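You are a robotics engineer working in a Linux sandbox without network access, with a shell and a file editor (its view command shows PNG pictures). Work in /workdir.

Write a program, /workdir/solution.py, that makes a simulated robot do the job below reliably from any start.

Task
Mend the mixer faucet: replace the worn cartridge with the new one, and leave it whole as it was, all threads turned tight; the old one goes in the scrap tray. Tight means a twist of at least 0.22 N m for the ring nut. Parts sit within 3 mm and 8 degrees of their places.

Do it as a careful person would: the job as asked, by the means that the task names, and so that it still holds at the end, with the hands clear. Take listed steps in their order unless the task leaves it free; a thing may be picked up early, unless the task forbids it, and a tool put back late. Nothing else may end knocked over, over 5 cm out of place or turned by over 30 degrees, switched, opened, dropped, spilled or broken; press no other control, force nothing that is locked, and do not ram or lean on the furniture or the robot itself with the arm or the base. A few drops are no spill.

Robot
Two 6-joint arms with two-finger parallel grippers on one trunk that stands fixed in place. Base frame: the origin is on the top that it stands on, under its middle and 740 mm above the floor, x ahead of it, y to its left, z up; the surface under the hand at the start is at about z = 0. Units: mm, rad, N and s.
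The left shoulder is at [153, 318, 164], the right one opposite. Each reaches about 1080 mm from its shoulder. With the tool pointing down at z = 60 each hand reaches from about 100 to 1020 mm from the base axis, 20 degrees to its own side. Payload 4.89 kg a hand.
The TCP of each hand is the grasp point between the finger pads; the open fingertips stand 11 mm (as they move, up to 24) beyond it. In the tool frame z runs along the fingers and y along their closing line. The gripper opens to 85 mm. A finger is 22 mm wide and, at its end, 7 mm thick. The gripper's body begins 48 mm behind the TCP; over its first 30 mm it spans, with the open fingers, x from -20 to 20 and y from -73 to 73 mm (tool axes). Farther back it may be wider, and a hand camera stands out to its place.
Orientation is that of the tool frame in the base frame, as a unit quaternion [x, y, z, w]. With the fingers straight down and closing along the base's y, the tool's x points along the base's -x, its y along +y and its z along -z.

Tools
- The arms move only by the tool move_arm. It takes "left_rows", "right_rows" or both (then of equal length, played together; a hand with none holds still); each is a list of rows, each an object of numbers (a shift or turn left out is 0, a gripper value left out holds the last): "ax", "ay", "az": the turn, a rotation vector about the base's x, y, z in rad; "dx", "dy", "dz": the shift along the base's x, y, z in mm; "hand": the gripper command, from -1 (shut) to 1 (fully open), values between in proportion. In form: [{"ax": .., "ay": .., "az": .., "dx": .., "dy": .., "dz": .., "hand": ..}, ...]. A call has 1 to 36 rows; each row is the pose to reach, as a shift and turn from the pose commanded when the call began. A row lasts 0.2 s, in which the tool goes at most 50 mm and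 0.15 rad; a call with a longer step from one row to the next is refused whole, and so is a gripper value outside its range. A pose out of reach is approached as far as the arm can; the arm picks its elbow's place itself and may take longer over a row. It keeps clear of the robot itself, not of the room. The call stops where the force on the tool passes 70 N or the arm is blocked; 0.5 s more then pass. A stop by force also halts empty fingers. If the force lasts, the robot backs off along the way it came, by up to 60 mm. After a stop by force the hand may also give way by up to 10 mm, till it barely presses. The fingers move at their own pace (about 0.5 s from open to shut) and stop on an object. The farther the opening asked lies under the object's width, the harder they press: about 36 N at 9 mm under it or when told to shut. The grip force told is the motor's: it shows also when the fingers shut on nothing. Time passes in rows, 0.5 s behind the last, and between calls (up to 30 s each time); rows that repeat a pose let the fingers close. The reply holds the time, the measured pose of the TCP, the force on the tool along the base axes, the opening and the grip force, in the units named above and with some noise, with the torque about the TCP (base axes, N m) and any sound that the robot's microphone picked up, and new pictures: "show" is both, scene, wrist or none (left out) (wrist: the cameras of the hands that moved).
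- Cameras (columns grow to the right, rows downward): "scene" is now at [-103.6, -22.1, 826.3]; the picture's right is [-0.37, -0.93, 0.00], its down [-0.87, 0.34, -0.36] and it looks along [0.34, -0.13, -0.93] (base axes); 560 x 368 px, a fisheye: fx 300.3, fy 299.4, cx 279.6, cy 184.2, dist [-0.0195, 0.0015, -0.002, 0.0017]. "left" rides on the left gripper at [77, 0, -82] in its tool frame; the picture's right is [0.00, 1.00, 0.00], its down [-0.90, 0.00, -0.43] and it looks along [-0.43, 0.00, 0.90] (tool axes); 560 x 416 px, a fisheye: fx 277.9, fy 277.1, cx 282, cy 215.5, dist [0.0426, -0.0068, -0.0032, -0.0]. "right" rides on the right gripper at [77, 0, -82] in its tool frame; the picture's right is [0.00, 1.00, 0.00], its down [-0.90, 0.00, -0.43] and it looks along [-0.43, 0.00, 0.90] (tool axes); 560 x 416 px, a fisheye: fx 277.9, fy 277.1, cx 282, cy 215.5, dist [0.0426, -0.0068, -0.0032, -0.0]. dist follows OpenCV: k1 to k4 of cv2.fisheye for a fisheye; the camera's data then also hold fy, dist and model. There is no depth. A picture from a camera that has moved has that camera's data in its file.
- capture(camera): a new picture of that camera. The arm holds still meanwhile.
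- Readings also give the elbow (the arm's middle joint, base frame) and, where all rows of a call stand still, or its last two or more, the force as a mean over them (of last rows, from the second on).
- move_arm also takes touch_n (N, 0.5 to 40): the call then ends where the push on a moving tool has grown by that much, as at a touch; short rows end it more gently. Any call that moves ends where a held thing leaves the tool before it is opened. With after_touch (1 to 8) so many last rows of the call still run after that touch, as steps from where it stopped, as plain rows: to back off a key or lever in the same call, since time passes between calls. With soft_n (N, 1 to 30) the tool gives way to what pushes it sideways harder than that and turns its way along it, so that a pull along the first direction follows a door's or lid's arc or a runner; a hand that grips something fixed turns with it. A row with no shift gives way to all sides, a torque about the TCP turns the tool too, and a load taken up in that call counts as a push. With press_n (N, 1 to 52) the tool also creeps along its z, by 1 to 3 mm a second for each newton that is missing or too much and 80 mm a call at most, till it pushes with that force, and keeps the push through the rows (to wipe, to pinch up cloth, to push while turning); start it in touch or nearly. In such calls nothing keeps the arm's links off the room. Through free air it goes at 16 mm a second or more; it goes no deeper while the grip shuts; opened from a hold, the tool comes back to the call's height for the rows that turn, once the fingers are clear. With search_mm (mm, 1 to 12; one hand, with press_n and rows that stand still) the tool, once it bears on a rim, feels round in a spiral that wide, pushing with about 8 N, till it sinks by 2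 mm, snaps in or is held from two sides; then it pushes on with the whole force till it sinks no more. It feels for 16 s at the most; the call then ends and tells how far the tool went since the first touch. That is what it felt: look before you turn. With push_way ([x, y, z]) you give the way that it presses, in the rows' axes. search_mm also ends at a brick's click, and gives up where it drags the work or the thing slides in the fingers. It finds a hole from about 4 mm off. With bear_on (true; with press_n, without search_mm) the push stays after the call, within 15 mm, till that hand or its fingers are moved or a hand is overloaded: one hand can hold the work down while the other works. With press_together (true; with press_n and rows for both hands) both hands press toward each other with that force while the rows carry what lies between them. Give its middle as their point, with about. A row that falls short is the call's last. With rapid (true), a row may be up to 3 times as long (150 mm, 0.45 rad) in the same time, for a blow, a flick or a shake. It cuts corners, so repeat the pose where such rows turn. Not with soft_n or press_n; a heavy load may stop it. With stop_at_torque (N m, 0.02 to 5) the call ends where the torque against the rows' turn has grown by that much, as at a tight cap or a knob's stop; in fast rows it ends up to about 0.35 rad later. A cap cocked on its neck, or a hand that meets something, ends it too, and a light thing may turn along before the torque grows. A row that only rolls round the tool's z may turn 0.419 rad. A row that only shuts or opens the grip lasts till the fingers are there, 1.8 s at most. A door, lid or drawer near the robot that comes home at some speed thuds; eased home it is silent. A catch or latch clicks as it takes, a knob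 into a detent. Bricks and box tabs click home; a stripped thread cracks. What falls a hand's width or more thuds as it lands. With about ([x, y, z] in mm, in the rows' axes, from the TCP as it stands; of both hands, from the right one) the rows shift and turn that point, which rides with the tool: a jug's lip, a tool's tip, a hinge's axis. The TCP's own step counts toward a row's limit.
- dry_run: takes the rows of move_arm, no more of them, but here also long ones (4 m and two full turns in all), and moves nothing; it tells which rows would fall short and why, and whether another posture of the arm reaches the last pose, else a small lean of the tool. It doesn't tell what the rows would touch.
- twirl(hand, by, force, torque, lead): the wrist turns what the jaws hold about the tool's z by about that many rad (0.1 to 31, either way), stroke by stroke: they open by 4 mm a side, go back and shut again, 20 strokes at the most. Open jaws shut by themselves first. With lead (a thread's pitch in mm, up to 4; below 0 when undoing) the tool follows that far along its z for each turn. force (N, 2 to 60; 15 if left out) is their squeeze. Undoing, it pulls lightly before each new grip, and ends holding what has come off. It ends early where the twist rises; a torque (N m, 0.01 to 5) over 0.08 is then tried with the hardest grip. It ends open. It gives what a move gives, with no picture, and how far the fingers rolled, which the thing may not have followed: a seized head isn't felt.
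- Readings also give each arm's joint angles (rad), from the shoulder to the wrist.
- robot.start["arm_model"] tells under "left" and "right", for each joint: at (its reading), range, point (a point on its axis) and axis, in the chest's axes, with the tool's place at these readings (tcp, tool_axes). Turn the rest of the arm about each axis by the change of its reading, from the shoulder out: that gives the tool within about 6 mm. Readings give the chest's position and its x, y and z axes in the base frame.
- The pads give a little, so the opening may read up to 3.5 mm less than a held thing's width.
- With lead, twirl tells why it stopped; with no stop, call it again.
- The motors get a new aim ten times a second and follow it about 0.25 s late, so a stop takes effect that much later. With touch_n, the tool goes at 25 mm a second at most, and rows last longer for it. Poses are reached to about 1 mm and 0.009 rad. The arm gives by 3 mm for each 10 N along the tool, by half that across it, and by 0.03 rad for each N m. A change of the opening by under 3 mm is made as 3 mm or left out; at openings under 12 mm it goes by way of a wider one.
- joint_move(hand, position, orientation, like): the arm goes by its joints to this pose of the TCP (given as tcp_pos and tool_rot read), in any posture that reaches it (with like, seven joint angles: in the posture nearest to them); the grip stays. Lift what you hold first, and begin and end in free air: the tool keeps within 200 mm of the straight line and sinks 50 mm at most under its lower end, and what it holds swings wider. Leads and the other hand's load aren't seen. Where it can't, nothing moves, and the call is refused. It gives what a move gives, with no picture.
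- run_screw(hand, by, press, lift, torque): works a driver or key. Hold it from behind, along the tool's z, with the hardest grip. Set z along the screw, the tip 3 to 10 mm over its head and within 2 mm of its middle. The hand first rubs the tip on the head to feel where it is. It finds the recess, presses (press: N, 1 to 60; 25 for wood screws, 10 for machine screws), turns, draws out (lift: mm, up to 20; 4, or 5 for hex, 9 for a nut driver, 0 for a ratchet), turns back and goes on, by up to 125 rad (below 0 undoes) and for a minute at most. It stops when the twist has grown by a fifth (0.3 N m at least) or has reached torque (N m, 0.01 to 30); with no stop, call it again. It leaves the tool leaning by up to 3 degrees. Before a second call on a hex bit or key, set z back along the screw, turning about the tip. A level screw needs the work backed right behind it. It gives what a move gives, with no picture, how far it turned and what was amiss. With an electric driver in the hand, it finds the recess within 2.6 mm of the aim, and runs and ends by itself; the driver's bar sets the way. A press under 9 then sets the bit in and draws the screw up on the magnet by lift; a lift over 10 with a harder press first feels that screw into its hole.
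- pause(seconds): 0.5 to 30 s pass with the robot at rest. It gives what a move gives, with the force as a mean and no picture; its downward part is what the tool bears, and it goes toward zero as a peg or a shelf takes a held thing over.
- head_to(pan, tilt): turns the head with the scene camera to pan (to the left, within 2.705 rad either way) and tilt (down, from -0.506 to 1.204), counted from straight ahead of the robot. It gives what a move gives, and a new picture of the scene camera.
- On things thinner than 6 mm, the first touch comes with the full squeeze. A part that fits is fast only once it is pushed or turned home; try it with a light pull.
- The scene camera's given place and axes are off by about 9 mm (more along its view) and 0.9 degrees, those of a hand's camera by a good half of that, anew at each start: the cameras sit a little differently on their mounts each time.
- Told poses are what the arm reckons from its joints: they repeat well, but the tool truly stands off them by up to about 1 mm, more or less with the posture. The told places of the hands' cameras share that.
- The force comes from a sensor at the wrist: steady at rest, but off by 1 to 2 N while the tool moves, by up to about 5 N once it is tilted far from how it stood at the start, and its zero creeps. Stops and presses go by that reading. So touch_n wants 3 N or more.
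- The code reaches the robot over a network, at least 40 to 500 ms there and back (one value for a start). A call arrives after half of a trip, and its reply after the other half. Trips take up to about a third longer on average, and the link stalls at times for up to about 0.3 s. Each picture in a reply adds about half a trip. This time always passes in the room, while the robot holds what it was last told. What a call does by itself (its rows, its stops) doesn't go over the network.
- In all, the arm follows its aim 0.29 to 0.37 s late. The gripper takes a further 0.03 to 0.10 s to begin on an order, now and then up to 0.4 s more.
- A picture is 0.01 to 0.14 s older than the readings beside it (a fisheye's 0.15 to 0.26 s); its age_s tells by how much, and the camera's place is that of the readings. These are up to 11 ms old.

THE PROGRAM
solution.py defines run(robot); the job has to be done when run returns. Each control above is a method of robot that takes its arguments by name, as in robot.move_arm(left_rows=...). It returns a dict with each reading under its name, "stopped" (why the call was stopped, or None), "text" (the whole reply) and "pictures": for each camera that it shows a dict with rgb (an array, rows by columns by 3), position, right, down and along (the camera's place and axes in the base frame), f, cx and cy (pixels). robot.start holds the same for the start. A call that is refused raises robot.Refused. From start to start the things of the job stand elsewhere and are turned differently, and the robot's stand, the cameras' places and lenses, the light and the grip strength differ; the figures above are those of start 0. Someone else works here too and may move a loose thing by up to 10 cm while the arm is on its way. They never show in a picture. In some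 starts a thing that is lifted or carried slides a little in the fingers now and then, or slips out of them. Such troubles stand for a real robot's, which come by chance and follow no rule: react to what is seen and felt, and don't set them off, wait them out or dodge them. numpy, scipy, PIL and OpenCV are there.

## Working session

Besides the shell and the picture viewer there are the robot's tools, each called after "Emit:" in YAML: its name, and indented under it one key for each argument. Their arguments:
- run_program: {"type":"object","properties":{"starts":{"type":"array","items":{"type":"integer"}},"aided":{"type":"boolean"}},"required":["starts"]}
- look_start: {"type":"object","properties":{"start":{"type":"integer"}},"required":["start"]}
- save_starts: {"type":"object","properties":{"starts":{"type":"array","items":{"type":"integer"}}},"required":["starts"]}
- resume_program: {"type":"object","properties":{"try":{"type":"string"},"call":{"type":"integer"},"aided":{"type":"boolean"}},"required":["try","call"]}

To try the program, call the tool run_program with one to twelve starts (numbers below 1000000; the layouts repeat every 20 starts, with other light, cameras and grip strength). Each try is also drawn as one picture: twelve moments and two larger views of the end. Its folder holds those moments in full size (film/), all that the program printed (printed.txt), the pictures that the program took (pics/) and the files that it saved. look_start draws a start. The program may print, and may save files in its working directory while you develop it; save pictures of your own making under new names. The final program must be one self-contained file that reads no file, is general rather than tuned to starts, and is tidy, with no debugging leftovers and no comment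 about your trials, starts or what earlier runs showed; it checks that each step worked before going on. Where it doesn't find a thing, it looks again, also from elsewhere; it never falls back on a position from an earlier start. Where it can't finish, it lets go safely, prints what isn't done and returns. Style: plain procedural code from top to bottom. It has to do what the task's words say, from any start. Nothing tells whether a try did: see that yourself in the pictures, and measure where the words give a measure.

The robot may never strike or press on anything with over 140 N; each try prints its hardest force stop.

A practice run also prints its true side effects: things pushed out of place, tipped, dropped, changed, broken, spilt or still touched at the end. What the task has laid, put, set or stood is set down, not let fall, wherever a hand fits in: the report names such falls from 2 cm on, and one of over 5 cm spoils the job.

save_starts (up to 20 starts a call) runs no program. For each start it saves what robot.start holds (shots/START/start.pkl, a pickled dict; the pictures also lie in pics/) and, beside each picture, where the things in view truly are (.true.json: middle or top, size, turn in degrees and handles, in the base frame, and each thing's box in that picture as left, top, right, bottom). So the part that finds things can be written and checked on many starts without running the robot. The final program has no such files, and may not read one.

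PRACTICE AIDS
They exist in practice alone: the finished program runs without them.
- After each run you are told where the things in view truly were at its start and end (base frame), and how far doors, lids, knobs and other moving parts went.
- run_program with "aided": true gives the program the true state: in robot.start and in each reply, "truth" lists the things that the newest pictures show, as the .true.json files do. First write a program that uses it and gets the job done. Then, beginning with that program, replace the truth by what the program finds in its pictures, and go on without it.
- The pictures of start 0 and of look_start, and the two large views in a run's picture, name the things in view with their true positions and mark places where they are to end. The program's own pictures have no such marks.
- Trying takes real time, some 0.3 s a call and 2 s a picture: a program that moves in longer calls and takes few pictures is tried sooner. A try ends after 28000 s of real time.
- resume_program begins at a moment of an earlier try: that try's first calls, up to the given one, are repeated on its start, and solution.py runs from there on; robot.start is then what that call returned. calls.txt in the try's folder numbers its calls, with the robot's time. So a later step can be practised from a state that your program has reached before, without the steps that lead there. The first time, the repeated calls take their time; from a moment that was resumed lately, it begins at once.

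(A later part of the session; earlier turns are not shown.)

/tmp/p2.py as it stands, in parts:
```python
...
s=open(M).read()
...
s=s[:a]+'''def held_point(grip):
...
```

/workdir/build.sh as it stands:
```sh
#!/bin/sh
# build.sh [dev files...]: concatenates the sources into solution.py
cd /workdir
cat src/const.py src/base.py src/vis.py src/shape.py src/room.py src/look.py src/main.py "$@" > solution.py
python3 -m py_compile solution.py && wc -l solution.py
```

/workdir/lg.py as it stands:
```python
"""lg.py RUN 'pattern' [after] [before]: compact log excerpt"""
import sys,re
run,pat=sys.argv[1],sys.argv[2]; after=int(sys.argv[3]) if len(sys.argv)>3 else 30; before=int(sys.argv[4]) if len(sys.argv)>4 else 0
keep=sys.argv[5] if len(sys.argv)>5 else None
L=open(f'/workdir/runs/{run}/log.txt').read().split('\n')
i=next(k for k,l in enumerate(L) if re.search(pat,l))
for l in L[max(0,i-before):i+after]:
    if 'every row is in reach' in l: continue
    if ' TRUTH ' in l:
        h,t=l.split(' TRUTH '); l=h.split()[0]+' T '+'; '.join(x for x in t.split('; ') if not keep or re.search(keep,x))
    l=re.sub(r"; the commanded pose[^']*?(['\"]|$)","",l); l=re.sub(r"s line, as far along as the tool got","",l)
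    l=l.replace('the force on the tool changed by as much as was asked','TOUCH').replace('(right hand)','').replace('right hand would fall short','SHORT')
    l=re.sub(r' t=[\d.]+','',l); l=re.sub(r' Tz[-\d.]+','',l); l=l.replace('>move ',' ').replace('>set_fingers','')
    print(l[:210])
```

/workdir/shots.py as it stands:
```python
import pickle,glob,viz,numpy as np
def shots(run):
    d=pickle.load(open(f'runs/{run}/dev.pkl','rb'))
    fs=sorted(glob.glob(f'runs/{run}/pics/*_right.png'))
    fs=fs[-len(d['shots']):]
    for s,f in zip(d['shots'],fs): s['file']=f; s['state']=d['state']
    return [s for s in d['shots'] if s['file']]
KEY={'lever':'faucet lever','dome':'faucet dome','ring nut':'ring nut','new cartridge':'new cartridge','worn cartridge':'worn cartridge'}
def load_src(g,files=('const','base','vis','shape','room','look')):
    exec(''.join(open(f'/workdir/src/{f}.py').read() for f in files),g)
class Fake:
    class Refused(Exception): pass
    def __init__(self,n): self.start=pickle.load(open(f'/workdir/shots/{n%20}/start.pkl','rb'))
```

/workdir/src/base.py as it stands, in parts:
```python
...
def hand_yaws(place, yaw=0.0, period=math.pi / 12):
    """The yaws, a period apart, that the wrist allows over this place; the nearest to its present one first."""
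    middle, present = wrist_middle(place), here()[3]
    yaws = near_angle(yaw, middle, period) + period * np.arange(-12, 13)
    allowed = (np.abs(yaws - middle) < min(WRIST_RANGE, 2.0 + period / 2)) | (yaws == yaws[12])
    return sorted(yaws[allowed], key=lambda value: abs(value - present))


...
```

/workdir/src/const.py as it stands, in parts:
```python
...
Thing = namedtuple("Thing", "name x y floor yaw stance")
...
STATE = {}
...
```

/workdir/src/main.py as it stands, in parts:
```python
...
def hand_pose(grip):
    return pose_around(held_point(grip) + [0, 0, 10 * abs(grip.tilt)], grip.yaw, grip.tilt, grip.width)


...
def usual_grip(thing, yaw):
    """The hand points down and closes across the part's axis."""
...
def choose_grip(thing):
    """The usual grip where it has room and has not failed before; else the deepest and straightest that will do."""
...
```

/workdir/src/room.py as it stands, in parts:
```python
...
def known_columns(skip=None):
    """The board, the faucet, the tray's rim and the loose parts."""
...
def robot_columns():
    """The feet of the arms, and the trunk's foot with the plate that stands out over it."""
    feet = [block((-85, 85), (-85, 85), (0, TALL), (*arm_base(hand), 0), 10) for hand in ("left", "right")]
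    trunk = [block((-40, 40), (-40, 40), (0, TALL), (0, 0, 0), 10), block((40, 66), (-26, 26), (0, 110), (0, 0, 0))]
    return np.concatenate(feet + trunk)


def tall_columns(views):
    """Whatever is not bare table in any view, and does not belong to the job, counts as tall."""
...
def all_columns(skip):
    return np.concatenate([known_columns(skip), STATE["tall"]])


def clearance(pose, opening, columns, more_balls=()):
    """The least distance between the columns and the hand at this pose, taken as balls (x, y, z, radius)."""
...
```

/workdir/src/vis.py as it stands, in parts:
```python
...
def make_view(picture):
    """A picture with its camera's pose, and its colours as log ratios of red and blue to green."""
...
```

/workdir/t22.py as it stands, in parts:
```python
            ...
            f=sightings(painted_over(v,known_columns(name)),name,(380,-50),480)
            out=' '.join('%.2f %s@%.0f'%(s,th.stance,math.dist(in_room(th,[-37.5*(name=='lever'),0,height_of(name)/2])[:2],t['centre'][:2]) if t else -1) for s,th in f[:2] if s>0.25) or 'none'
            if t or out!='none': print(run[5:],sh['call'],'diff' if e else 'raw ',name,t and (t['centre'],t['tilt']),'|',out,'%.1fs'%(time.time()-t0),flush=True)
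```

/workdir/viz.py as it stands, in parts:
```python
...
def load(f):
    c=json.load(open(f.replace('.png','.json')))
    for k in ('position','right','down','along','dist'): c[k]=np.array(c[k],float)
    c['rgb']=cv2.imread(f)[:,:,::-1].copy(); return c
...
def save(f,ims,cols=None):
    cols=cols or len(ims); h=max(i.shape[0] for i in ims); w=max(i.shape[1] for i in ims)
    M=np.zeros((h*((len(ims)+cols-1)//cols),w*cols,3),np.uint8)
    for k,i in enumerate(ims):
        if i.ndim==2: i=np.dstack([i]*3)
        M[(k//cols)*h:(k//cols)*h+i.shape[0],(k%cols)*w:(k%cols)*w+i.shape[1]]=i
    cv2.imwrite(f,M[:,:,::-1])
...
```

```bash
cd /workdir; sed -i "s/out=' '.join('%.2f %s@%.0f'%(s,th.stance,/out=' '.join('%.2f %s(%.0f,%.0f)@%.0f'%(s,th.stance,th.x,th.y,/" t22.py; python3 t22.py '019_start46' | grep dome; python3 t22.py '019_start50' | grep None;  python3 t22.py '019_start42'; grep -o 'faucdome [^;]*' runs/019_start46/log.txt | tail -3;  grep -o 'faucdome [^;]*' runs/019_start50/log.txt | uniq | head -5; python3 lg.py 019_start42 'DROP worn' 40 0 worn | cut -c1-170
```

```text
019_start46 231 diff dome None | 0.54 inverted(460,62)@-1 0.38 lying(334,-156)@-1 0.4s
019_start46 237 diff dome None | 0.65 on its cone(462,58)@-1 0.2s
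019_start46 243 diff dome None | 0.30 lying(348,-88)@-1 0.4s
019_start50 60 diff dome None | 0.53 inverted(524,103)@-1 0.2s
019_start50 60 diff worn cartridge None | 0.54 lying(540,114)@-1 0.2s
019_start50 63 diff dome None | 0.67 inverted(146,116)@-1 0.2s
019_start50 63 diff worn cartridge None | 0.60 lying(156,118)@-1 0.1s
019_start50 154 diff new cartridge None | 0.61 lying(260,22)@-1 0.5s
019_start42 106 diff ring nut ([286.0, -107.0, 12.0], 0) | 0.75 upright(286,-108)@2 0.2s
019_start42 129 diff worn cartridge ([183.0, -122.0, 17.0], 90) | 0.48 upright(208,-123)@26 0.28 upright(316,-160)@138 0.2s
019_start42 141 diff worn cartridge ([183.0, -122.0, 17.0], 90) | 0.48 upright(208,-122)@26 0.29 upright(312,-144)@131 0.2s
019_start42 206 diff worn cartridge ([183.0, -122.0, 17.0], 90) | 0.48 upright(208,-122)@26 0.29 upright(308,-163)@132 0.2s
faucdome [530.0, -100.0, 19.0] -89.0/0
faucdome [530.0, -100.0, 19.0] -89.0/0
faucdome [530.0, -100.0, 19.0] -89.0/0
faucdome [320.0, 180.0, 124.0] -90.0/0
## DROP worn cartridge [285.50 -119.00 169.20 -0.00 0.55]
119 put_away>set_down>travel [285.4, -119.1, 169.2] y-0.1 t31.4 F[-0.3, 0.7, 0.6] op45.5 ['heard: thud']
120 put_away>set_down>travel [285.5, -119.1, 169.1] y-0.1 t31.4 F[-0.3, 0.6, 0.5] op13.7 
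## MISHAP deliberate drop of the worn cartridge
121 free_hand>let_go [285.5, -119.1, 169.1] y-0.1 t31.4 F[-0.2, 0.7, 0.5] op35.5 
122 free_hand>rise [285.1, -119.2, 234.8] y-0.1 t31.3 F[-0.4, 0.5, -0.5] op35.5 
123 feel_top>travel>travel [270.0, 80.0, 225.0] y-0.1 t0.3 F[-0.6, 0.2, 0.2] op0.0 
124 take_off>feel_top>descend [270.0, 80.1, 178.4] y-0.1 t0.1 F[-0.2, 0.5, 0.1] op0.0 
## top worn cartridge -7.77
125 take_off>feel_top>rise [270.0, 79.7, 235.0] y-0.1 t0.1 F[-0.5, 0.8, -0.1] op0.0 
126 take_off>free_hand>let_go [270.1, 79.7, 234.9] y-0.1 t0.1 F[-0.4, 0.9, -0.3] op21.8 
128 look_from>travel>travel [439.9, -200.2, 419.6] y-0.1 t0.1 F[-0.3, 0.8, -0.4] op84.7 
129 T worncart [183.0, -122.0, 17.0] -93.0/90
## candidate worn cartridge 0.67 [312.00 136.00 18.00 -2.91 lying]
131 inspect>travel>travel [312.4, 136.7, 200.6] y-0.1 t0.1 F[-0.8, 0.8, 0.1] op84.7 
132 T worncart [183.0, -122.0, 17.0] -93.0/90
## sight worn cartridge [[0.56 229.00 125.50 18.00 1.57 lying]]
134 approach>travel>travel [229.2, 145.0, 137.8] y-89.5 t-0.2 F[-0.1, 0.7, 0.4] op57.0 
135 T worncart [183.0, -122.0, 17.0] -93.0/90
## sight worn cartridge [[0.42 308.50 133.00 18.00 -1.73 lying] [0.42 248.00 159.50 18.00 -3.00 lying]]
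137 inspect>travel>travel [228.6, 125.4, 200.1] y-45.1 t0.0 F[-0.8, 0.1, 0.1] op84.7 
138 T worncart [183.0, -122.0, 17.0] -93.0/90
## sight worn cartridge [[0.48 241.50 153.50 18.00 -2.99 lying] [0.41 306.50 130.50 18.00 1.74 lying]]
140 look_from>travel>travel [440.0, -200.0, 420.1] y0.0 t-0.0 F[-0.9, 0.3, -0.2] op84.7 
141 T worncart [183.0, -122.0, 17.0] -93.0/90
## candidate worn cartridge 0.67 [312.50 136.00 18.00 -2.93 lying]
143 inspect>travel>travel [312.0, 136.0, 200.1] y0.0 t0.1 F[-0.6, 0.4, 0.2] op84.7 
144 T worncart [183.0, -122.0, 17.0] -93.0/90
## sight worn cartridge [[0.56 225.00 126.50 18.00 1.42 lying]]
146 approach>travel>travel [229.2, 146.5, 137.6] y-98.3 t-0.1 F[-0.4, 0.9, 0.6] op57.0 
147 T worncart [183.0, -122.0, 17.0] -93.0/90
## sight worn cartridge [[0.51 311.00 79.50 18.00 1.75 lying] [0.40 230.00 124.50 18.00 -1.57 lying]]
```

```bash
cd /workdir; cat > t23.py <<'EOF'
from shots import *
import sys,time
load_src(globals(),('const','base','vis','shape','room','look','main'))
def note(*a): pass
def route(goal): return [goal]
def setup(run):
    S=shots(run); st=dict(S[0]['state'])
    STATE.update(st); STATE['loose']={}; STATE['untouched']=set(); STATE['robot']=Fake(int(run.split('start')[1])); STATE['reply']=STATE['robot'].start
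    STATE['failed']=[]; STATE['taken']=[]
    STATE['tray']=next(s['tray'] for s in S if s.get('tray') is not None)
    STATE['tall']=tall_columns([make_view(viz.load(s['file'])) for s in S[:6]])
    return S
def show(g): 
    p=hand_pose(g); cols=all_columns(g.thing.name); cols=cols[cols[:,3]>g.thing.floor]
    return 'yaw %.0f tilt %.2f pt %s w %.1f gap %.1f usual %s room %.1f'%(math.degrees(g.yaw),g.tilt,np.round(g.point),g.width,g.gap,g.usual,clearance(p,g.gap,cols))
if __name__=='__main__':
  for run in sorted(glob.glob('runs/01[89]*')):
    S=setup(run[5:])
    t=next(s['truth']['new cartridge'] for s in S if 'new cartridge' in s['truth'])
    th=next(Thing(*s['loose']['new cartridge']) for s in S if 'new cartridge' in s['loose'])
    t0=time.time(); g=choose_grip(th)
    print(run[5:],t['centre'][:2],show(g),'%.1fs'%(time.time()-t0),flush=True)
EOF
python3 t23.py
```

```text
018_start0 [98.0, 8.0] yaw 51 tilt 0.35 pt [-6.  0. 65.] w 9.0 gap 31.0 usual False room 11.1 0.1s
018_start1 [95.0, -2.0] yaw 167 tilt 0.00 pt [ 0.  0. 65.] w 10.5 gap 32.5 usual True room 5.6 0.1s
018_start10 [254.0, -77.0] yaw -44 tilt 0.00 pt [ 0.  0. 65.] w 10.5 gap 32.5 usual True room 49.7 0.1s
018_start13 [101.0, 96.0] yaw -31 tilt 0.00 pt [ 0.  0. 65.] w 10.5 gap 32.5 usual True room 14.7 0.2s
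018_start17 [54.0, 127.0] yaw -20 tilt 0.00 pt [ 0.  0. 65.] w 10.5 gap 32.5 usual True room 17.9 0.1s
018_start18 [154.0, -267.0] yaw -120 tilt 0.00 pt [ 0.  0. 65.] w 10.5 gap 32.5 usual True room 18.6 0.1s
018_start19 [64.0, -89.0] yaw 125 tilt 0.00 pt [ 0.  0. 65.] w 10.5 gap 32.5 usual True room 5.0 0.1s
018_start2 [84.0, -15.0] yaw 169 tilt -0.35 pt [ 0.  6. 65.] w 12.0 gap 34.0 usual False room 11.1 0.1s
018_start3 [107.0, -103.0] yaw 9 tilt 0.00 pt [ 0.  0. 65.] w 10.5 gap 32.5 usual True room 33.3 0.1s
018_start4 [194.0, 24.0] yaw -27 tilt 0.00 pt [ 0.  0. 65.] w 10.5 gap 32.5 usual True room 52.1 0.1s
018_start6 [130.0, -90.0] yaw -2 tilt 0.00 pt [ 0.  0. 65.] w 10.5 gap 32.5 usual True room 22.0 0.1s
018_start7 [87.0, -36.0] yaw 155 tilt -0.35 pt [ 0.  0. 65.] w 12.0 gap 34.0 usual False room 18.7 0.1s
019_start40 [98.0, 8.0] yaw 55 tilt 0.35 pt [-6.  0. 65.] w 9.0 gap 31.0 usual False room 10.2 0.1s
019_start41 [95.0, -2.0] yaw 167 tilt 0.00 pt [ 0.  0. 65.] w 10.5 gap 32.5 usual True room 5.6 0.1s
019_start42 [84.0, -15.0] yaw 171 tilt -0.35 pt [ 0.  6. 65.] w 12.0 gap 34.0 usual False room 12.1 0.1s
019_start43 [107.0, -103.0] yaw 11 tilt 0.00 pt [ 0.  0. 65.] w 10.5 gap 32.5 usual True room 32.8 0.1s
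019_start45 [300.0, -124.0] yaw -24 tilt 0.00 pt [ 0.  0. 65.] w 10.5 gap 32.5 usual True room 49.7 0.2s
019_start46 [130.0, -90.0] yaw 77 tilt 0.00 pt [ 0.  0. 65.] w 10.5 gap 32.5 usual True room 33.2 0.1s
019_start48 [120.0, -95.0] yaw 13 tilt 0.00 pt [ 0.  0. 65.] w 10.5 gap 32.5 usual True room 34.8 0.1s
019_start50 [254.0, -77.0] yaw 44 tilt 0.00 pt [ 0.  0. 65.] w 10.5 gap 32.5 usual True room 48.5 0.1s
```

```bash
cd /workdir; cat > t24.py <<'EOF'
from t23 import *
for run in ('018_start0','018_start1','018_start2','018_start7','018_start19','018_start17','018_start18'):
    S=setup(run)
    th=next(Thing(*s['loose']['new cartridge']) for s in S if 'new cartridge' in s['loose'])
    print(run,np.round(th[1:5],1))
    for yaw in hand_yaws((th.x,th.y),th.yaw,math.pi/2):
        g=usual_grip(th,yaw); p=hand_pose(g)
        print('   ',show(g),'robot only %.1f'%clearance(p,g.gap,robot_columns()),'known %.1f'%clearance(p,g.gap,known_columns('new cartridge')))
EOF
python3 t24.py; for s in 0 2 7; do grep -A1 'grip new' runs/018_start$s/log.txt | cut -c1-200 | head -3; done
```

```text
018_start0 [98.   7.5  0.  -2.2]
    yaw -39 tilt 0.00 pt [ 0.  0. 65.] w 10.5 gap 32.5 usual True room -12.3 robot only -12.3 known 107.6
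    yaw 51 tilt 0.00 pt [ 0.  0. 65.] w 10.5 gap 32.5 usual True room -11.8 robot only -11.8 known 133.6
    yaw 141 tilt 0.00 pt [ 0.  0. 65.] w 10.5 gap 32.5 usual True room -3.0 robot only -3.0 known 107.6
018_start1 [95.5 -3.   0.  -0.2]
    yaw -13 tilt 0.00 pt [ 0.  0. 65.] w 10.5 gap 32.5 usual True room -24.1 robot only -24.1 known 138.4
    yaw 77 tilt 0.00 pt [ 0.  0. 65.] w 10.5 gap 32.5 usual True room -15.0 robot only -15.0 known 146.8
    yaw 167 tilt 0.00 pt [ 0.  0. 65.] w 10.5 gap 32.5 usual True room 5.6 robot only 5.6 known 138.4
018_start2 [ 84.  -16.    0.   -1.8]
    yaw -11 tilt 0.00 pt [ 0.  0. 65.] w 10.5 gap 32.5 usual True room -26.4 robot only -26.4 known 56.2
    yaw 79 tilt 0.00 pt [ 0.  0. 65.] w 10.5 gap 32.5 usual True room -19.3 robot only -19.3 known 78.6
    yaw 169 tilt 0.00 pt [ 0.  0. 65.] w 10.5 gap 32.5 usual True room -5.8 robot only -5.8 known 56.2
018_start7 [ 87.5 -36.    0.   -2. ]
    yaw -25 tilt 0.00 pt [ 0.  0. 65.] w 10.5 gap 32.5 usual True room -24.1 robot only -24.1 known 61.8
    yaw 65 tilt 0.00 pt [ 0.  0. 65.] w 10.5 gap 32.5 usual True room -18.0 robot only -18.0 known 102.4
    yaw 155 tilt 0.00 pt [ 0.  0. 65.] w 10.5 gap 32.5 usual True room -2.3 robot only -2.3 known 61.8
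018_start19 [ 64.  -89.5   0.   -2.5]
    yaw 35 tilt 0.00 pt [ 0.  0. 65.] w 10.5 gap 32.5 usual True room -13.5 robot only -13.5 known 140.6
    yaw -55 tilt 0.00 pt [ 0.  0. 65.] w 10.5 gap 32.5 usual True room -24.1 robot only -24.1 known 119.0
    yaw 125 tilt 0.00 pt [ 0.  0. 65.] w 10.5 gap 32.5 usual True room 5.0 robot only 5.0 known 119.0
    yaw 215 tilt 0.00 pt [ 0.  0. 65.] w 10.5 gap 32.5 usual True room -13.5 robot only -13.5 known 108.0
018_start17 [ 55.5 127.    0.   -0.3]
    yaw -20 tilt 0.00 pt [ 0.  0. 65.] w 10.5 gap 32.5 usual True room 17.9 robot only 17.9 known 20.1
    yaw 70 tilt 0.00 pt [ 0.  0. 65.] w 10.5 gap 32.5 usual True room -13.4 robot only -13.4 known 36.9
    yaw 160 tilt 0.00 pt [ 0.  0. 65.] w 10.5 gap 32.5 usual True room 17.9 robot only 17.9 known 20.1
018_start18 [ 153.  -267.     0.    -0.5]
    yaw -30 tilt 0.00 pt [ 0.  0. 65.] w 10.5 gap 32.5 usual True room 2.8 robot only 2.8 known 133.4
    yaw 60 tilt 0.00 pt [ 0.  0. 65.] w 10.5 gap 32.5 usual True room -26.5 robot only -26.5 known 129.1
    yaw -120 tilt 0.00 pt [ 0.  0. 65.] w 10.5 gap 32.5 usual True room 18.6 robot only 18.6 known 129.1
    yaw 150 tilt 0.00 pt [ 0.  0. 65.] w 10.5 gap 32.5 usual True room 2.8 robot only 2.8 known 133.4
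```

```bash
cd /workdir; ./build.sh src/dev.py
```

```text
1356 solution.py
```

Emit:
run_program:
  starts: [10,60,62,65,67,68,77,78]
  aided: true

```text
start 10: the program ran to its end; ended at 566 s after 348 calls; force stops 0; side effects: none; picture: runs/020_start10/film.png
truly, at the start (base frame, mm): new cartridge middle [254.0, -77.0, 36.0], turned 133.0 degrees; faucet lever middle [282.0, 180.0, 156.0], turned -90.0 degrees; faucet dome middle [320.0, 180.0, 124.0], turned -90.0 degrees; scrap top [228.0, 28.0, 4.0], turned -179.0 degrees; leaflet middle [543.0, 437.0, 133.0], turned -71.0 degrees; scrap tray middle [228.0, 28.0, 11.0], turned -179.0 degrees
truly, at the end (base frame, mm): new cartridge middle [320.0, 180.0, 126.0], turned 90.0 degrees; faucet lever middle [282.0, 180.0, 156.0], turned -90.0 degrees; faucet dome middle [320.0, 180.0, 124.0], turned -91.0 degrees; worn cartridge middle [228.0, 28.0, 40.0], turned -112.0 degrees; scrap top [228.0, 28.0, 4.0], turned -179.0 degrees; scrap tray middle [228.0, 28.0, 11.0], turned -179.0 degrees
Trying again: the lever slipped out of the fingers
The faucet is mended.

start 60: the program ran to its end; ended at 170 s after 152 calls; force stops 0; side effects: none; picture: runs/020_start60/film.png
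truly, at the start (base frame, mm): new cartridge middle [98.0, 8.0, 36.0], turned -36.0 degrees; faucet lever middle [232.0, 180.0, 156.0], turned -90.0 degrees; faucet dome middle [270.0, 180.0, 124.0], turned -90.0 degrees; scrap top [300.0, -20.0, 4.0], turned -90.0 degrees; leaflet middle [556.0, 459.0, 133.0], turned -99.0 degrees; scrap tray middle [300.0, -20.0, 11.0], turned -90.0 degrees
truly, at the end (base frame, mm): new cartridge middle [98.0, 8.0, 36.0], turned -36.0 degrees; faucet lever middle [232.0, 180.0, 156.0], turned -90.0 degrees; faucet dome middle [270.0, 180.0, 124.0], turned -90.0 degrees; scrap top [300.0, -20.0, 4.0], turned -90.0 degrees; scrap tray middle [300.0, -20.0, 11.0], turned -90.0 degrees
Trying again: the hand was stopped on its way, or lost what it held
Trying again: the hand was stopped on its way, or lost what it held
Trying again: the hand was stopped on its way, or lost what it held
Trying again: the hand was stopped on its way, or lost what it held
Trying again: the hand was stopped on its way, or lost what it held
Trying again: the hand was stopped on its way, or lost what it held
Trying again: the hand was stopped on its way, or lost what it held
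Stopped, as the hand was stopped on its way, or lost what it held. Not done: find the new cartridge, remove the lever, remove the dome, remove the ring nut, remove the worn cartridge, fit the new cartridge, fit the ring nut, fit the dome, fit the lever, check the tray.

start 62: the program ran to its end; ended at 572 s after 332 calls; force stops 0; side effects: none; picture: runs/020_start62/film.png
truly, at the start (base frame, mm): new cartridge middle [84.0, -15.0, 36.0], turned 176.0 degrees; faucet lever middle [232.0, 80.0, 156.0], turned -90.0 degrees; faucet dome middle [270.0, 80.0, 124.0], turned -90.0 degrees; scrap top [300.0, -120.0, 4.0], turned -90.0 degrees; leaflet middle [487.0, 216.0, 133.0], turned -70.0 degrees; scrap tray middle [300.0, -120.0, 11.0], turned -90.0 degrees
truly, at the end (base frame, mm): new cartridge middle [270.0, 80.0, 126.0], turned 91.0 degrees; faucet lever middle [232.0, 79.0, 156.0], turned -89.0 degrees; faucet dome middle [270.0, 80.0, 124.0], turned -90.0 degrees; worn cartridge middle [298.0, -119.0, 40.0], turned -112.0 degrees; scrap top [300.0, -120.0, 4.0], turned -90.0 degrees; scrap tray middle [300.0, -120.0, 11.0], turned -90.0 degrees
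The faucet is mended.

start 65: the program ran to its end; ended at 516 s after 305 calls; force stops 0; side effects: none; picture: runs/020_start65/film.png
truly, at the start (base frame, mm): new cartridge middle [300.0, -124.0, 36.0], turned 176.0 degrees; faucet lever middle [332.0, 30.0, 156.0], turned -90.0 degrees; faucet dome middle [370.0, 30.0, 124.0], turned -90.0 degrees; scrap top [400.0, -170.0, 4.0], turned -90.0 degrees; leaflet middle [604.0, 165.0, 133.0], turned -79.0 degrees; scrap tray middle [400.0, -170.0, 11.0], turned -90.0 degrees
truly, at the end (base frame, mm): new cartridge middle [370.0, 30.0, 126.0], turned 90.0 degrees; faucet lever middle [332.0, 30.0, 156.0], turned -90.0 degrees; faucet dome middle [370.0, 30.0, 124.0], turned -90.0 degrees; worn cartridge middle [399.0, -169.0, 40.0], turned -135.0 degrees; scrap top [400.0, -170.0, 4.0], turned -90.0 degrees; scrap tray middle [400.0, -170.0, 11.0], turned -90.0 degrees
The faucet is mended.

start 67: the program ran to its end; ended at 602 s after 340 calls; force stops 0; side effects: none; picture: runs/020_start67/film.png
truly, at the start (base frame, mm): new cartridge middle [87.0, -36.0, 36.0], turned -24.0 degrees; faucet lever middle [232.0, 80.0, 156.0], turned -90.0 degrees; faucet dome middle [270.0, 80.0, 124.0], turned -90.0 degrees; scrap top [278.0, -90.0, 4.0], turned 45.0 degrees; leaflet middle [537.0, 353.0, 133.0], turned -97.0 degrees; scrap tray middle [278.0, -90.0, 11.0], turned 45.0 degrees
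truly, at the end (base frame, mm): new cartridge middle [270.0, 80.0, 126.0], turned -90.0 degrees; faucet lever middle [232.0, 81.0, 157.0], turned -90.0 degrees; faucet dome middle [270.0, 80.0, 124.0], turned -92.0 degrees; worn cartridge middle [280.0, -92.0, 40.0], turned -112.0 degrees; scrap top [278.0, -90.0, 4.0], turned 45.0 degrees; scrap tray middle [278.0, -90.0, 11.0], turned 45.0 degrees
The faucet is mended.

start 68: the program ran to its end; ended at 560 s after 318 calls; force stops 0; side effects: none; picture: runs/020_start68/film.png
truly, at the start (base frame, mm): new cartridge middle [120.0, -95.0, 36.0], turned -176.0 degrees; faucet lever middle [232.0, 130.0, 156.0], turned -90.0 degrees; faucet dome middle [270.0, 130.0, 124.0], turned -90.0 degrees; scrap top [300.0, -70.0, 4.0], turned -90.0 degrees; leaflet middle [549.0, 424.0, 133.0], turned -99.0 degrees
truly, at the end (base frame, mm): faucet lever middle [232.0, 130.0, 156.0], turned -90.0 degrees; faucet dome middle [270.0, 130.0, 124.0], turned -91.0 degrees; worn cartridge middle [300.0, -71.0, 40.0], turned -112.0 degrees; scrap top [300.0, -70.0, 4.0], turned -90.0 degrees; scrap tray middle [300.0, -70.0, 11.0], turned -90.0 degrees
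The faucet is mended.

start 77: the program ran to its end; ended at 563 s after 304 calls; force stops 0; side effects: none; picture: runs/020_start77/film.png
truly, at the start (base frame, mm): new cartridge middle [54.0, 127.0, 36.0], turned -110.0 degrees; faucet lever middle [182.0, 180.0, 156.0], turned -90.0 degrees; faucet dome middle [220.0, 180.0, 124.0], turned -90.0 degrees; scrap top [177.0, -11.0, 4.0], turned -85.0 degrees; leaflet middle [461.0, 480.0, 133.0], turned -99.0 degrees; scrap tray middle [177.0, -11.0, 11.0], turned -85.0 degrees
truly, at the end (base frame, mm): faucet lever middle [183.0, 180.0, 156.0], turned -90.0 degrees; faucet dome middle [220.0, 180.0, 124.0], turned -90.0 degrees; worn cartridge middle [177.0, -10.0, 40.0], turned -112.0 degrees; scrap top [177.0, -11.0, 4.0], turned -85.0 degrees; scrap tray middle [177.0, -11.0, 11.0], turned -85.0 degrees
The faucet is mended.

start 78: the program ran to its end; ended at 560 s after 347 calls; force stops 0; side effects: none; picture: runs/020_start78/film.png
truly, at the start (base frame, mm): new cartridge middle [154.0, -267.0, 36.0], turned -119.0 degrees; faucet lever middle [282.0, -20.0, 156.0], turned -90.0 degrees; faucet dome middle [320.0, -20.0, 124.0], turned -90.0 degrees; scrap top [350.0, -220.0, 4.0], turned -90.0 degrees; leaflet middle [570.0, 81.0, 133.0], turned -75.0 degrees
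truly, at the end (base frame, mm): new cartridge middle [320.0, -20.0, 126.0], turned -90.0 degrees; faucet lever middle [282.0, -20.0, 157.0], turned -90.0 degrees; faucet dome middle [320.0, -20.0, 124.0], turned -90.0 degrees; worn cartridge middle [351.0, -221.0, 40.0], turned -134.0 degrees; scrap top [350.0, -220.0, 4.0], turned -90.0 degrees; scrap tray middle [350.0, -220.0, 11.0], turned -90.0 degrees
The faucet is mended.
```

```bash
cd /workdir; python3 lg.py 020_start60 '## faucet' 40 2 newcart
```

```text
38 survey>look_from>travel [269.8, 180.8, 240.5] y0.1 t-0.2 F[0.2, 1.0, -0.2] op85.3 
39 T newcart [98.0, 8.0, 36.0] -36.0/0
## faucet [270.76 179.53 -0.00] [300.00 -20.00 0.00] [1.08 0.80 2.40 -0.00 -0.00 -0.00]
## DONE find the faucet
41 locate_tray>look_from>travel [299.7, -19.9, 329.7] y0.1 t0.3 F[0.9, 0.8, -0.1] op85.3 
42 T newcart [98.0, 8.0, 36.0] -36.0/0
45 lookout_views>look_from>travel [440.9, -200.7, 420.4] y0.1 t0.1 F[1.3, 0.4, -0.7] op85.3 
46 T newcart [98.0, 8.0, 36.0] -36.0/0
49 lookout_views>look_from>travel [239.8, -169.5, 419.6] y-0.3 t-0.2 F[0.7, 0.9, 0.1] op85.3 
50 T newcart [98.0, 8.0, 36.0] -36.0/0
## candidate new cartridge 0.74 [98.50 8.50 0.00 -2.41 upright]
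53 inspect>look_from>travel [188.2, -92.2, 351.3] y17.8 t-0.2 F[0.5, 0.7, 0.3] op85.3 ['the right forearm leant on something, up to 72 N', 'hardest press of base, trunk or arm so far: 66 N', 'stopped in row 8 :
## MISHAP the hand was stopped on its way, or lost what it held
55 locate_tray>look_from>travel [303.3, -20.0, 329.8] y14.9 t0.2 F[0.6, 0.5, 0.7] op85.3 ['hardest press of base, trunk or arm so far: 66 N']
56 T newcart [98.0, 8.0, 36.0] -36.0/0
59 lookout_views>look_from>travel [439.6, -200.8, 420.5] y-0.1 t-0.1 F[0.9, 1.0, -0.5] op85.3 ['hardest press of base, trunk or arm so far: 66 N']
60 T newcart [98.0, 8.0, 36.0] -36.0/0
63 lookout_views>look_from>travel [239.8, -169.7, 420.0] y-0.1 t-0.1 F[0.5, 0.6, 0.2] op85.3 ['hardest press of base, trunk or arm so far: 66 N']
64 T newcart [98.0, 8.0, 36.0] -36.0/0
## candidate new cartridge 0.75 [99.00 8.50 0.00 -2.38 upright]
67 inspect>look_from>travel [183.7, -96.1, 343.4] y39.9 t0.1 F[0.6, 0.0, 0.5] op85.3 ['the right forearm leant on something, up to 75 N', 'hardest press of base, trunk or arm so far: 71 N', 'stopped in row 11 :
## MISHAP the hand was stopped on its way, or lost what it held
69 locate_tray>look_from>travel [303.5, -20.8, 330.4] y43.9 t-0.2 F[0.7, 1.0, -0.4] op85.3 ['the right forearm leant on something, up to 17 N', 'hardest press of base, trunk or arm so far: 71 N']
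70 T newcart [98.0, 8.0, 36.0] -36.0/0
73 lookout_views>look_from>travel [439.6, -200.3, 420.2] y-0.1 t0.1 F[0.9, 1.1, 0.4] op85.3 ['hardest press of base, trunk or arm so far: 71 N']
```

```bash
cd /workdir; grep -h '##' runs/020_start10/log.txt | cut -c1-150; for s in 62 65 67 68 77 78; do echo == $s; grep -h '## \(grip\|top\|tight\|MISHAP\)' runs/020_start$s/log.txt | cut -c4-110 | tr '\n' ';'; echo; done
```

```text
## DONE move the left hand aside
## faucet [320.20 179.51 -0.00] [228.00 28.00 -1.57] [1.45 -2.20 -4.01 -0.01 -0.00 0.00]
## DONE find the faucet
## candidate new cartridge 0.72 [254.50 -77.50 0.00 -2.51 upright]
## sight new cartridge [[0.85 253.50 -77.50 0.00 -2.41 upright]]
## DONE find the new cartridge
## MISHAP the lever slipped out of the fingers
## top lever -7.97
## candidate lever 0.45 [145.00 268.00 0.00 -0.51 right side]
## sight lever [[0.91 192.85 230.20 0.00 -0.85 upright]]
## DONE remove the lever
## touch down 0.13
## sight dome [[0.82 481.00 89.00 0.00 0.00 upright]]
## DONE remove the dome
## axis [320.22 179.87 -0.00]
## axis [320.28 179.86 -0.00]
## touch down -0.31
## sight ring nut [[0.83 401.50 -1.50 0.00 0.00 upright]]
## DONE remove the ring nut
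## touch down 0.20
## sight worn cartridge [[0.70 226.00 30.50 4.00 0.00 upright]]
## DONE remove the worn cartridge
## sight new cartridge [[0.79 254.00 -78.00 0.00 -2.79 upright]]
## grip new cartridge [1.92 0 [0.00 0.00 65.00] 10.50 32.50 True]
## touch down 0.02
## sight new cartridge [[0.83 509.50 -20.50 0.00 -2.40 upright]]
## sight new cartridge [[0.83 510.00 -20.50 0.00 -2.33 upright]]
## grip new cartridge [0.81 0 [0.00 0.00 65.00] 10.50 32.50 True]
## touch new cartridge 30.15
## search new cartridge 0.15
## press new cartridge 0.05
## top new cartridge -0.87
## DONE fit the new cartridge
## sight ring nut [[0.88 400.00 -0.50 0.00 0.00 upright]]
## grip ring nut [0.00 0 [0.00 0.00 12.00] 47.40 69.40 True]
## touch ring nut 7.89
## press ring nut 7.89
## tight 0.49
## top ring nut 0.50
## DONE fit the ring nut
## sight dome [[0.82 481.00 89.50 0.00 0.00 upright]]
## grip dome [0.00 0 [0.00 0.00 12.50] 53.60 75.60 True]
## touch dome 22.43
## search dome -0.47
## press dome -0.47
## top dome -0.40
## DONE fit the dome
## sight lever [[0.91 192.98 231.03 0.00 -0.84 upright]]
## grip lever [-0.84 0 [0.00 0.00 12.50] 45.50 67.50 True]
## touch lever 14.48
## search lever 0.28
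## press lever 0.28
## top lever 0.13
## DONE fit the lever
## sight worn cartridge [[0.75 230.00 28.00 4.00 0.00 upright]]
## DONE check the tray
== 62
grip new cartridge [3.05 -0.35 [0.00 6.00 65.00] 12.00 34.00 False];grip new cartridge [1.89 0 [0.00 0.00 65.00] 10.50 32.50 True];top new cartridge -1.17;grip ring nut [0.00 0 [0.00 0.00 12.00] 47.40 69.40 True];tight 0.47;top ring nut 0.20;grip dome [0.00 0 [0.00 0.00 12.50] 53.60 75.60 True];top dome -0.50;grip lever [0.02 0 [0.00 0.00 12.50] 45.50 67.50 True];top lever -0.07;
== 65
grip new cartridge [2.98 0 [0.00 0.00 65.00] 10.50 32.50 True];top new cartridge -1.37;grip ring nut [0.00 0 [0.00 0.00 12.00] 47.40 69.40 True];tight 0.48;top ring nut 0.00;grip dome [0.00 0 [0.00 0.00 12.50] 53.60 75.60 True];top dome -1.20;grip lever [3.13 0 [0.00 0.00 12.50] 45.50 67.50 True];top lever -0.37;
== 67
grip new cartridge [2.67 -0.35 [0.00 0.00 65.00] 12.00 34.00 False];grip new cartridge [2.35 0 [0.00 0.00 65.00] 10.50 32.50 True];top new cartridge -0.87;grip ring nut [0.00 0 [0.00 0.00 12.00] 47.40 69.40 True];tight 0.44;top ring nut 0.40;grip dome [0.00 0 [0.00 0.00 12.50] 53.60 75.60 True];top dome -0.50;grip lever [0.00 0 [0.00 0.00 12.50] 45.50 67.50 True];top lever 0.03;
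== 68
grip new cartridge [1.57 0 [0.00 0.00 65.00] 10.50 32.50 True];top new cartridge -0.97;grip ring nut [0.00 0 [0.00 0.00 12.00] 47.40 69.40 True];tight 0.46;top ring nut 0.50;grip dome [0.00 0 [0.00 0.00 12.50] 53.60 75.60 True];top dome -0.30;grip lever [0.00 0 [0.00 0.00 12.50] 45.50 67.50 True];top lever 0.23;
== 77
grip new cartridge [2.84 0 [0.00 0.00 65.00] 10.50 32.50 True];top new cartridge -1.17;grip ring nut [2.36 0 [0.00 0.00 12.00] 47.40 69.40 True];tight 0.46;top ring nut 0.50;grip dome [0.00 0 [0.00 0.00 12.50] 53.60 75.60 True];top dome -1.80;grip lever [3.14 0 [0.00 0.00 12.50] 45.50 67.50 True];top lever -0.07;
== 78
grip new cartridge [-2.06 -0.35 [0.00 0.00 65.00] 12.00 34.00 False];grip new cartridge [-1.92 0 [0.00 0.00 65.00] 10.50 32.50 True];top new cartridge -0.47;grip ring nut [0.00 0 [0.00 0.00 12.00] 47.40 69.40 True];tight 0.43;top ring nut 0.80;grip dome [0.00 0 [0.00 0.00 12.50] 53.60 75.60 True];top dome 0.10;grip lever [0.00 0 [0.00 0.00 12.50] 45.50 67.50 True];top lever 0.63;
```

```bash
cd /workdir; grep -l 'leant' runs/*/log.txt; grep -h 'leant' runs/020_start60/log.txt | cut -c1-420 | head -4; cat runs/020_start60/calls.txt | sed -n 50,56p | cut -c1-300; ls runs/020_start60 runs/020_start60/film
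```

```text
runs/020_start60/log.txt
53 inspect>look_from>travel>move t=68.0 [188.2, -92.2, 351.3] y17.8 t-0.2 F[0.5, 0.7, 0.3] Tz0.01 op85.3 ['the right forearm leant on something, up to 72 N', 'hardest press of base, trunk or arm so far: 66 N', 'stopped in row 8 (right hand): the arm was blocked; the commanded pose is now the measured one']
67 inspect>look_from>travel>move t=81.0 [183.7, -96.1, 343.4] y39.9 t0.1 F[0.6, 0.0, 0.5] Tz-0.01 op85.3 ['the right forearm leant on something, up to 75 N', 'hardest press of base, trunk or arm so far: 71 N', 'stopped in row 11 (right hand): the arm was blocked (forearm on something outside); the commanded pose is now the measured one']
69 locate_tray>look_from>travel>move t=83.4 [303.5, -20.8, 330.4] y43.9 t-0.2 F[0.7, 1.0, -0.4] Tz0.01 op85.3 ['the right forearm leant on something, up to 17 N', 'hardest press of base, trunk or arm so far: 71 N']
81 inspect>look_from>travel>move t=96.0 [179.8, -81.9, 340.7] y49.7 t0.4 F[1.1, 0.5, 0.3] Tz0.01 op85.3 ['the right forearm leant on something, up to 65 N', 'hardest press of base, trunk or arm so far: 71 N', 'stopped in row 13 (right hand): the arm was blocked (forearm on something outside); the commanded pose is now the measured one']
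50 63.9 s capture
51 64.9 s dry_run
52 65.1 s dry_run
53 68.0 s move_arm
54 68.2 s dry_run
55 70.4 s move_arm
56 70.5 s capture
runs/020_start60:
calls.txt
dev.pkl
film
film.png
log.txt
pics
printed.txt
solution.py

runs/020_start60/film:
00_0s.png
01_11s.png
02_24s.png
03_48s.png
04_61s.png
05_74s.png
06_88s.png
07_103s.png
08_118s.png
09_138s.png
10_155s.png
11_170s.png
```

View /workdir/runs/020_start60/film.png

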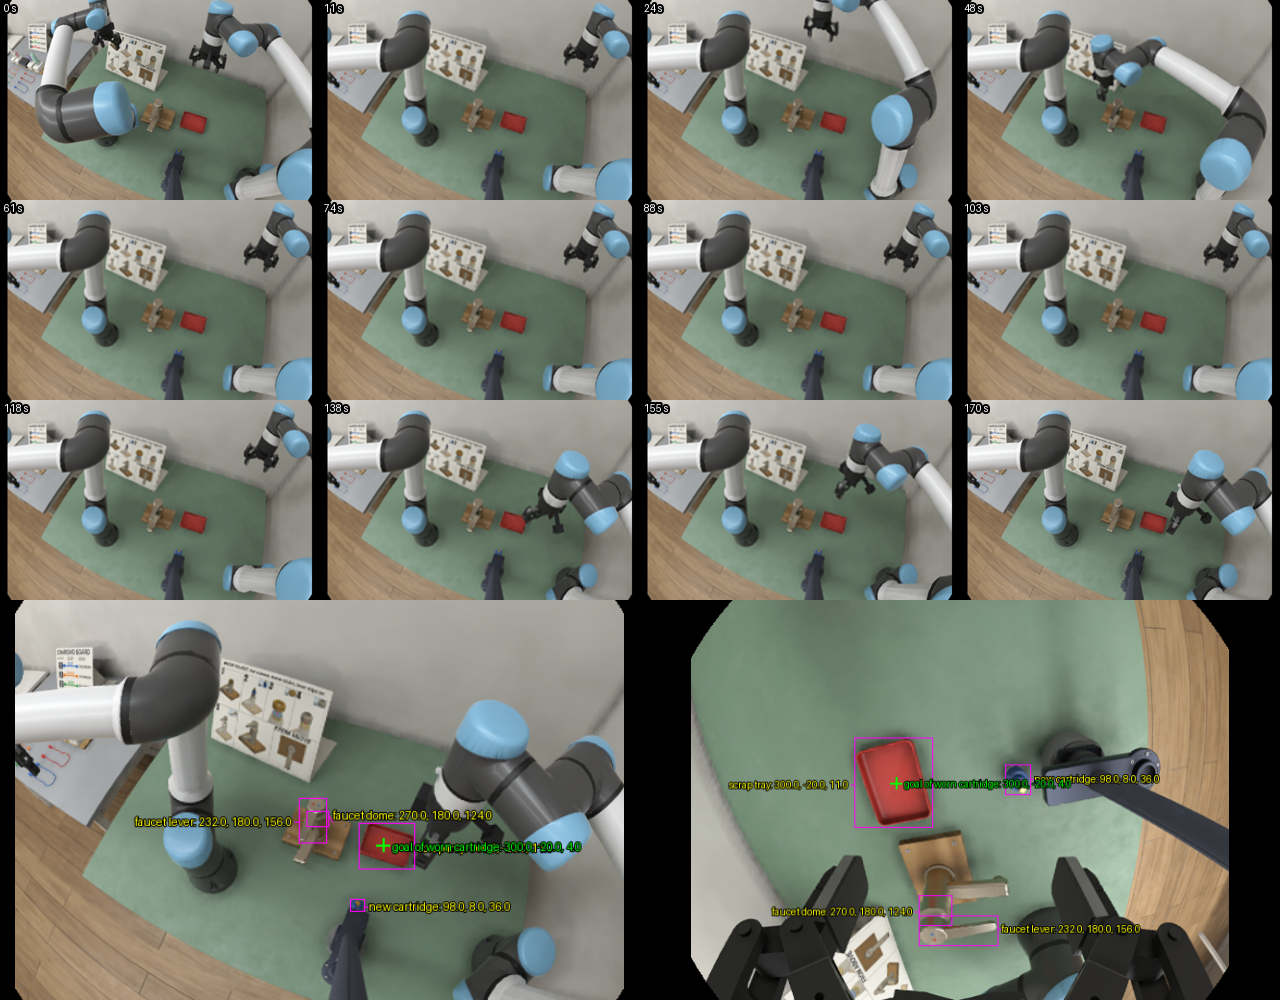

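```bash
cd /workdir; cat > solution.py <<'EOF'
def run(robot):
    s=robot.start
    print(s['right_tcp_pos'],s['right_elbow'],s['right_joint angles'])
    for pan,tilt in ((-1.3,0.7),(-2.0,0.5)):
        robot.head_to(pan=pan,tilt=tilt)
EOF
python3 - <<'EOF'
import pickle,numpy as np
s=pickle.load(open('/workdir/shots/0/start.pkl','rb'))
m=s['arm_model']['right']
for k,v in m.items(): print(k,np.round(v,3).tolist())
EOF
```

```text
at [0.729, 0.15, 0.0, 1.432, 1.583, 1.57, 0.73]
range [[-2.967, 2.967], [-1.658, 1.955], [0.0, 0.0], [0.035, 2.862], [-1.152, 4.765], [-2.967, 2.967], [-3.054, 3.054]]
point [[60.0, -420.0, 0.0], [-31.9, -317.1, 0.0], [-31.9, -317.1, 0.0], [102.7, -372.5, 420.3], [395.1, -111.4, 415.9], [310.5, -16.6, 415.9], [385.0, 50.1, 316.0]]
axis [[0.0, 0.0, 1.0], [-0.666, 0.746, 0.0], [0.0, 0.0, 0.0], [-0.666, 0.746, 0.0], [0.666, -0.746, 0.0], [-0.746, -0.666, -0.001], [-0.0, 0.002, -1.0]]Traceback (most recent call last):
  File "<stdin>", line 4, in <module>
    return _wrapfunc(a, 'round', decimals=decimals, out=out)
    return _wrapit(obj, method, *args, **kwds)
    result = getattr(arr, method)(*args, **kwds)
numpy._core._exceptions._UFuncOutputCastingError: Cannot cast ufunc 'multiply' output from dtype('float64') to dtype('bool') with casting rule 'same_kind'
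```

Emit:
resume_program:
  try: "020_start60"
  call: 53

```text
start 60: the program ran to its end; ended at 72 s after 2 calls; force stops 0; side effects: none; picture: runs/021_start60/film.png
truly, at the start (base frame, mm): new cartridge middle [98.0, 8.0, 36.0], turned -36.0 degrees; faucet lever middle [232.0, 180.0, 156.0], turned -90.0 degrees; faucet dome middle [270.0, 180.0, 124.0], turned -90.0 degrees; scrap top [300.0, -20.0, 4.0], turned -90.0 degrees; leaflet middle [556.0, 459.0, 133.0], turned -99.0 degrees; scrap tray middle [300.0, -20.0, 11.0], turned -90.0 degrees
truly, at the end (base frame, mm): new cartridge middle [98.0, 8.0, 36.0], turned -36.0 degrees; faucet lever middle [232.0, 180.0, 156.0], turned -90.0 degrees; faucet dome middle [270.0, 180.0, 124.0], turned -90.0 degrees; scrap top [300.0, -20.0, 4.0], turned -90.0 degrees; scrap tray middle [300.0, -20.0, 11.0], turned -90.0 degrees
[188.2, -92.2, 351.4] [-59.1, -534.9, 555.8] [0.808, -0.4, 0.0, 1.874, 1.478, 1.573, 0.497]
```

```bash
cd /workdir; ./build.sh src/dev.py; ls runs/021_start60/pics | tail -4; python3 - <<'EOF'
from PIL import Image
import glob
fs=sorted(glob.glob('/workdir/runs/021_start60/pics/*scene.png'))[-2:]
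ims=[Image.open(f) for f in fs]
o=Image.new('RGB',(1120,368))
for k,i in enumerate(ims): o.paste(i,(560*k,0))
o.save('/workdir/tmp/m.png')
EOF
```

```text
1356 solution.py
065_scene.json
065_scene.png
066_scene.json
066_scene.png
```

View /workdir/tmp/m.png

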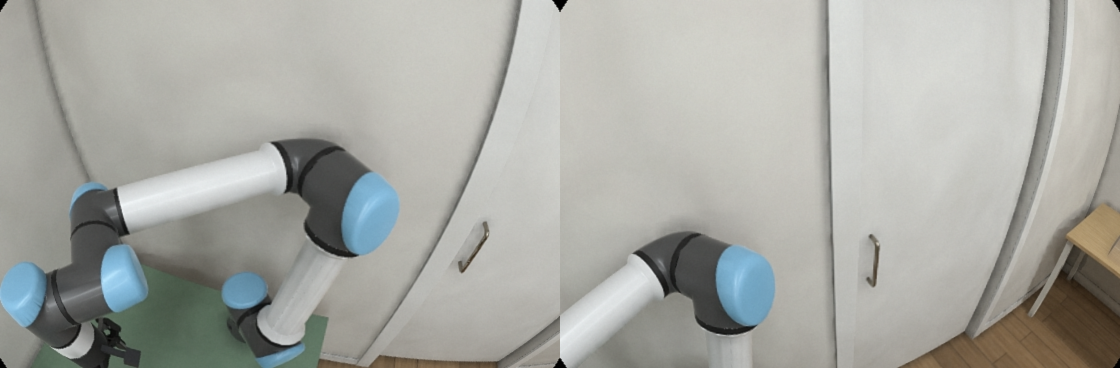

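```bash
cd /workdir; python3 - <<'EOF'
from PIL import Image,ImageDraw
import glob,pickle,numpy as np
o=Image.new('RGB',(5*336,4*221))
for k in range(20):
    s=pickle.load(open(f'/workdir/shots/{k}/start.pkl','rb'))
    im=Image.fromarray(np.asarray(s['pictures']['scene']['rgb'],np.uint8)).resize((336,221))
    ImageDraw.Draw(im).text((4,4),'%d pan %.2f'%(k,s['head pan, tilt'][0]),fill=(255,255,0))
    o.paste(im,(336*(k%5),221*(k//5)))
o.save('/workdir/tmp/m.png')
EOF
```

```text
(no output)
```

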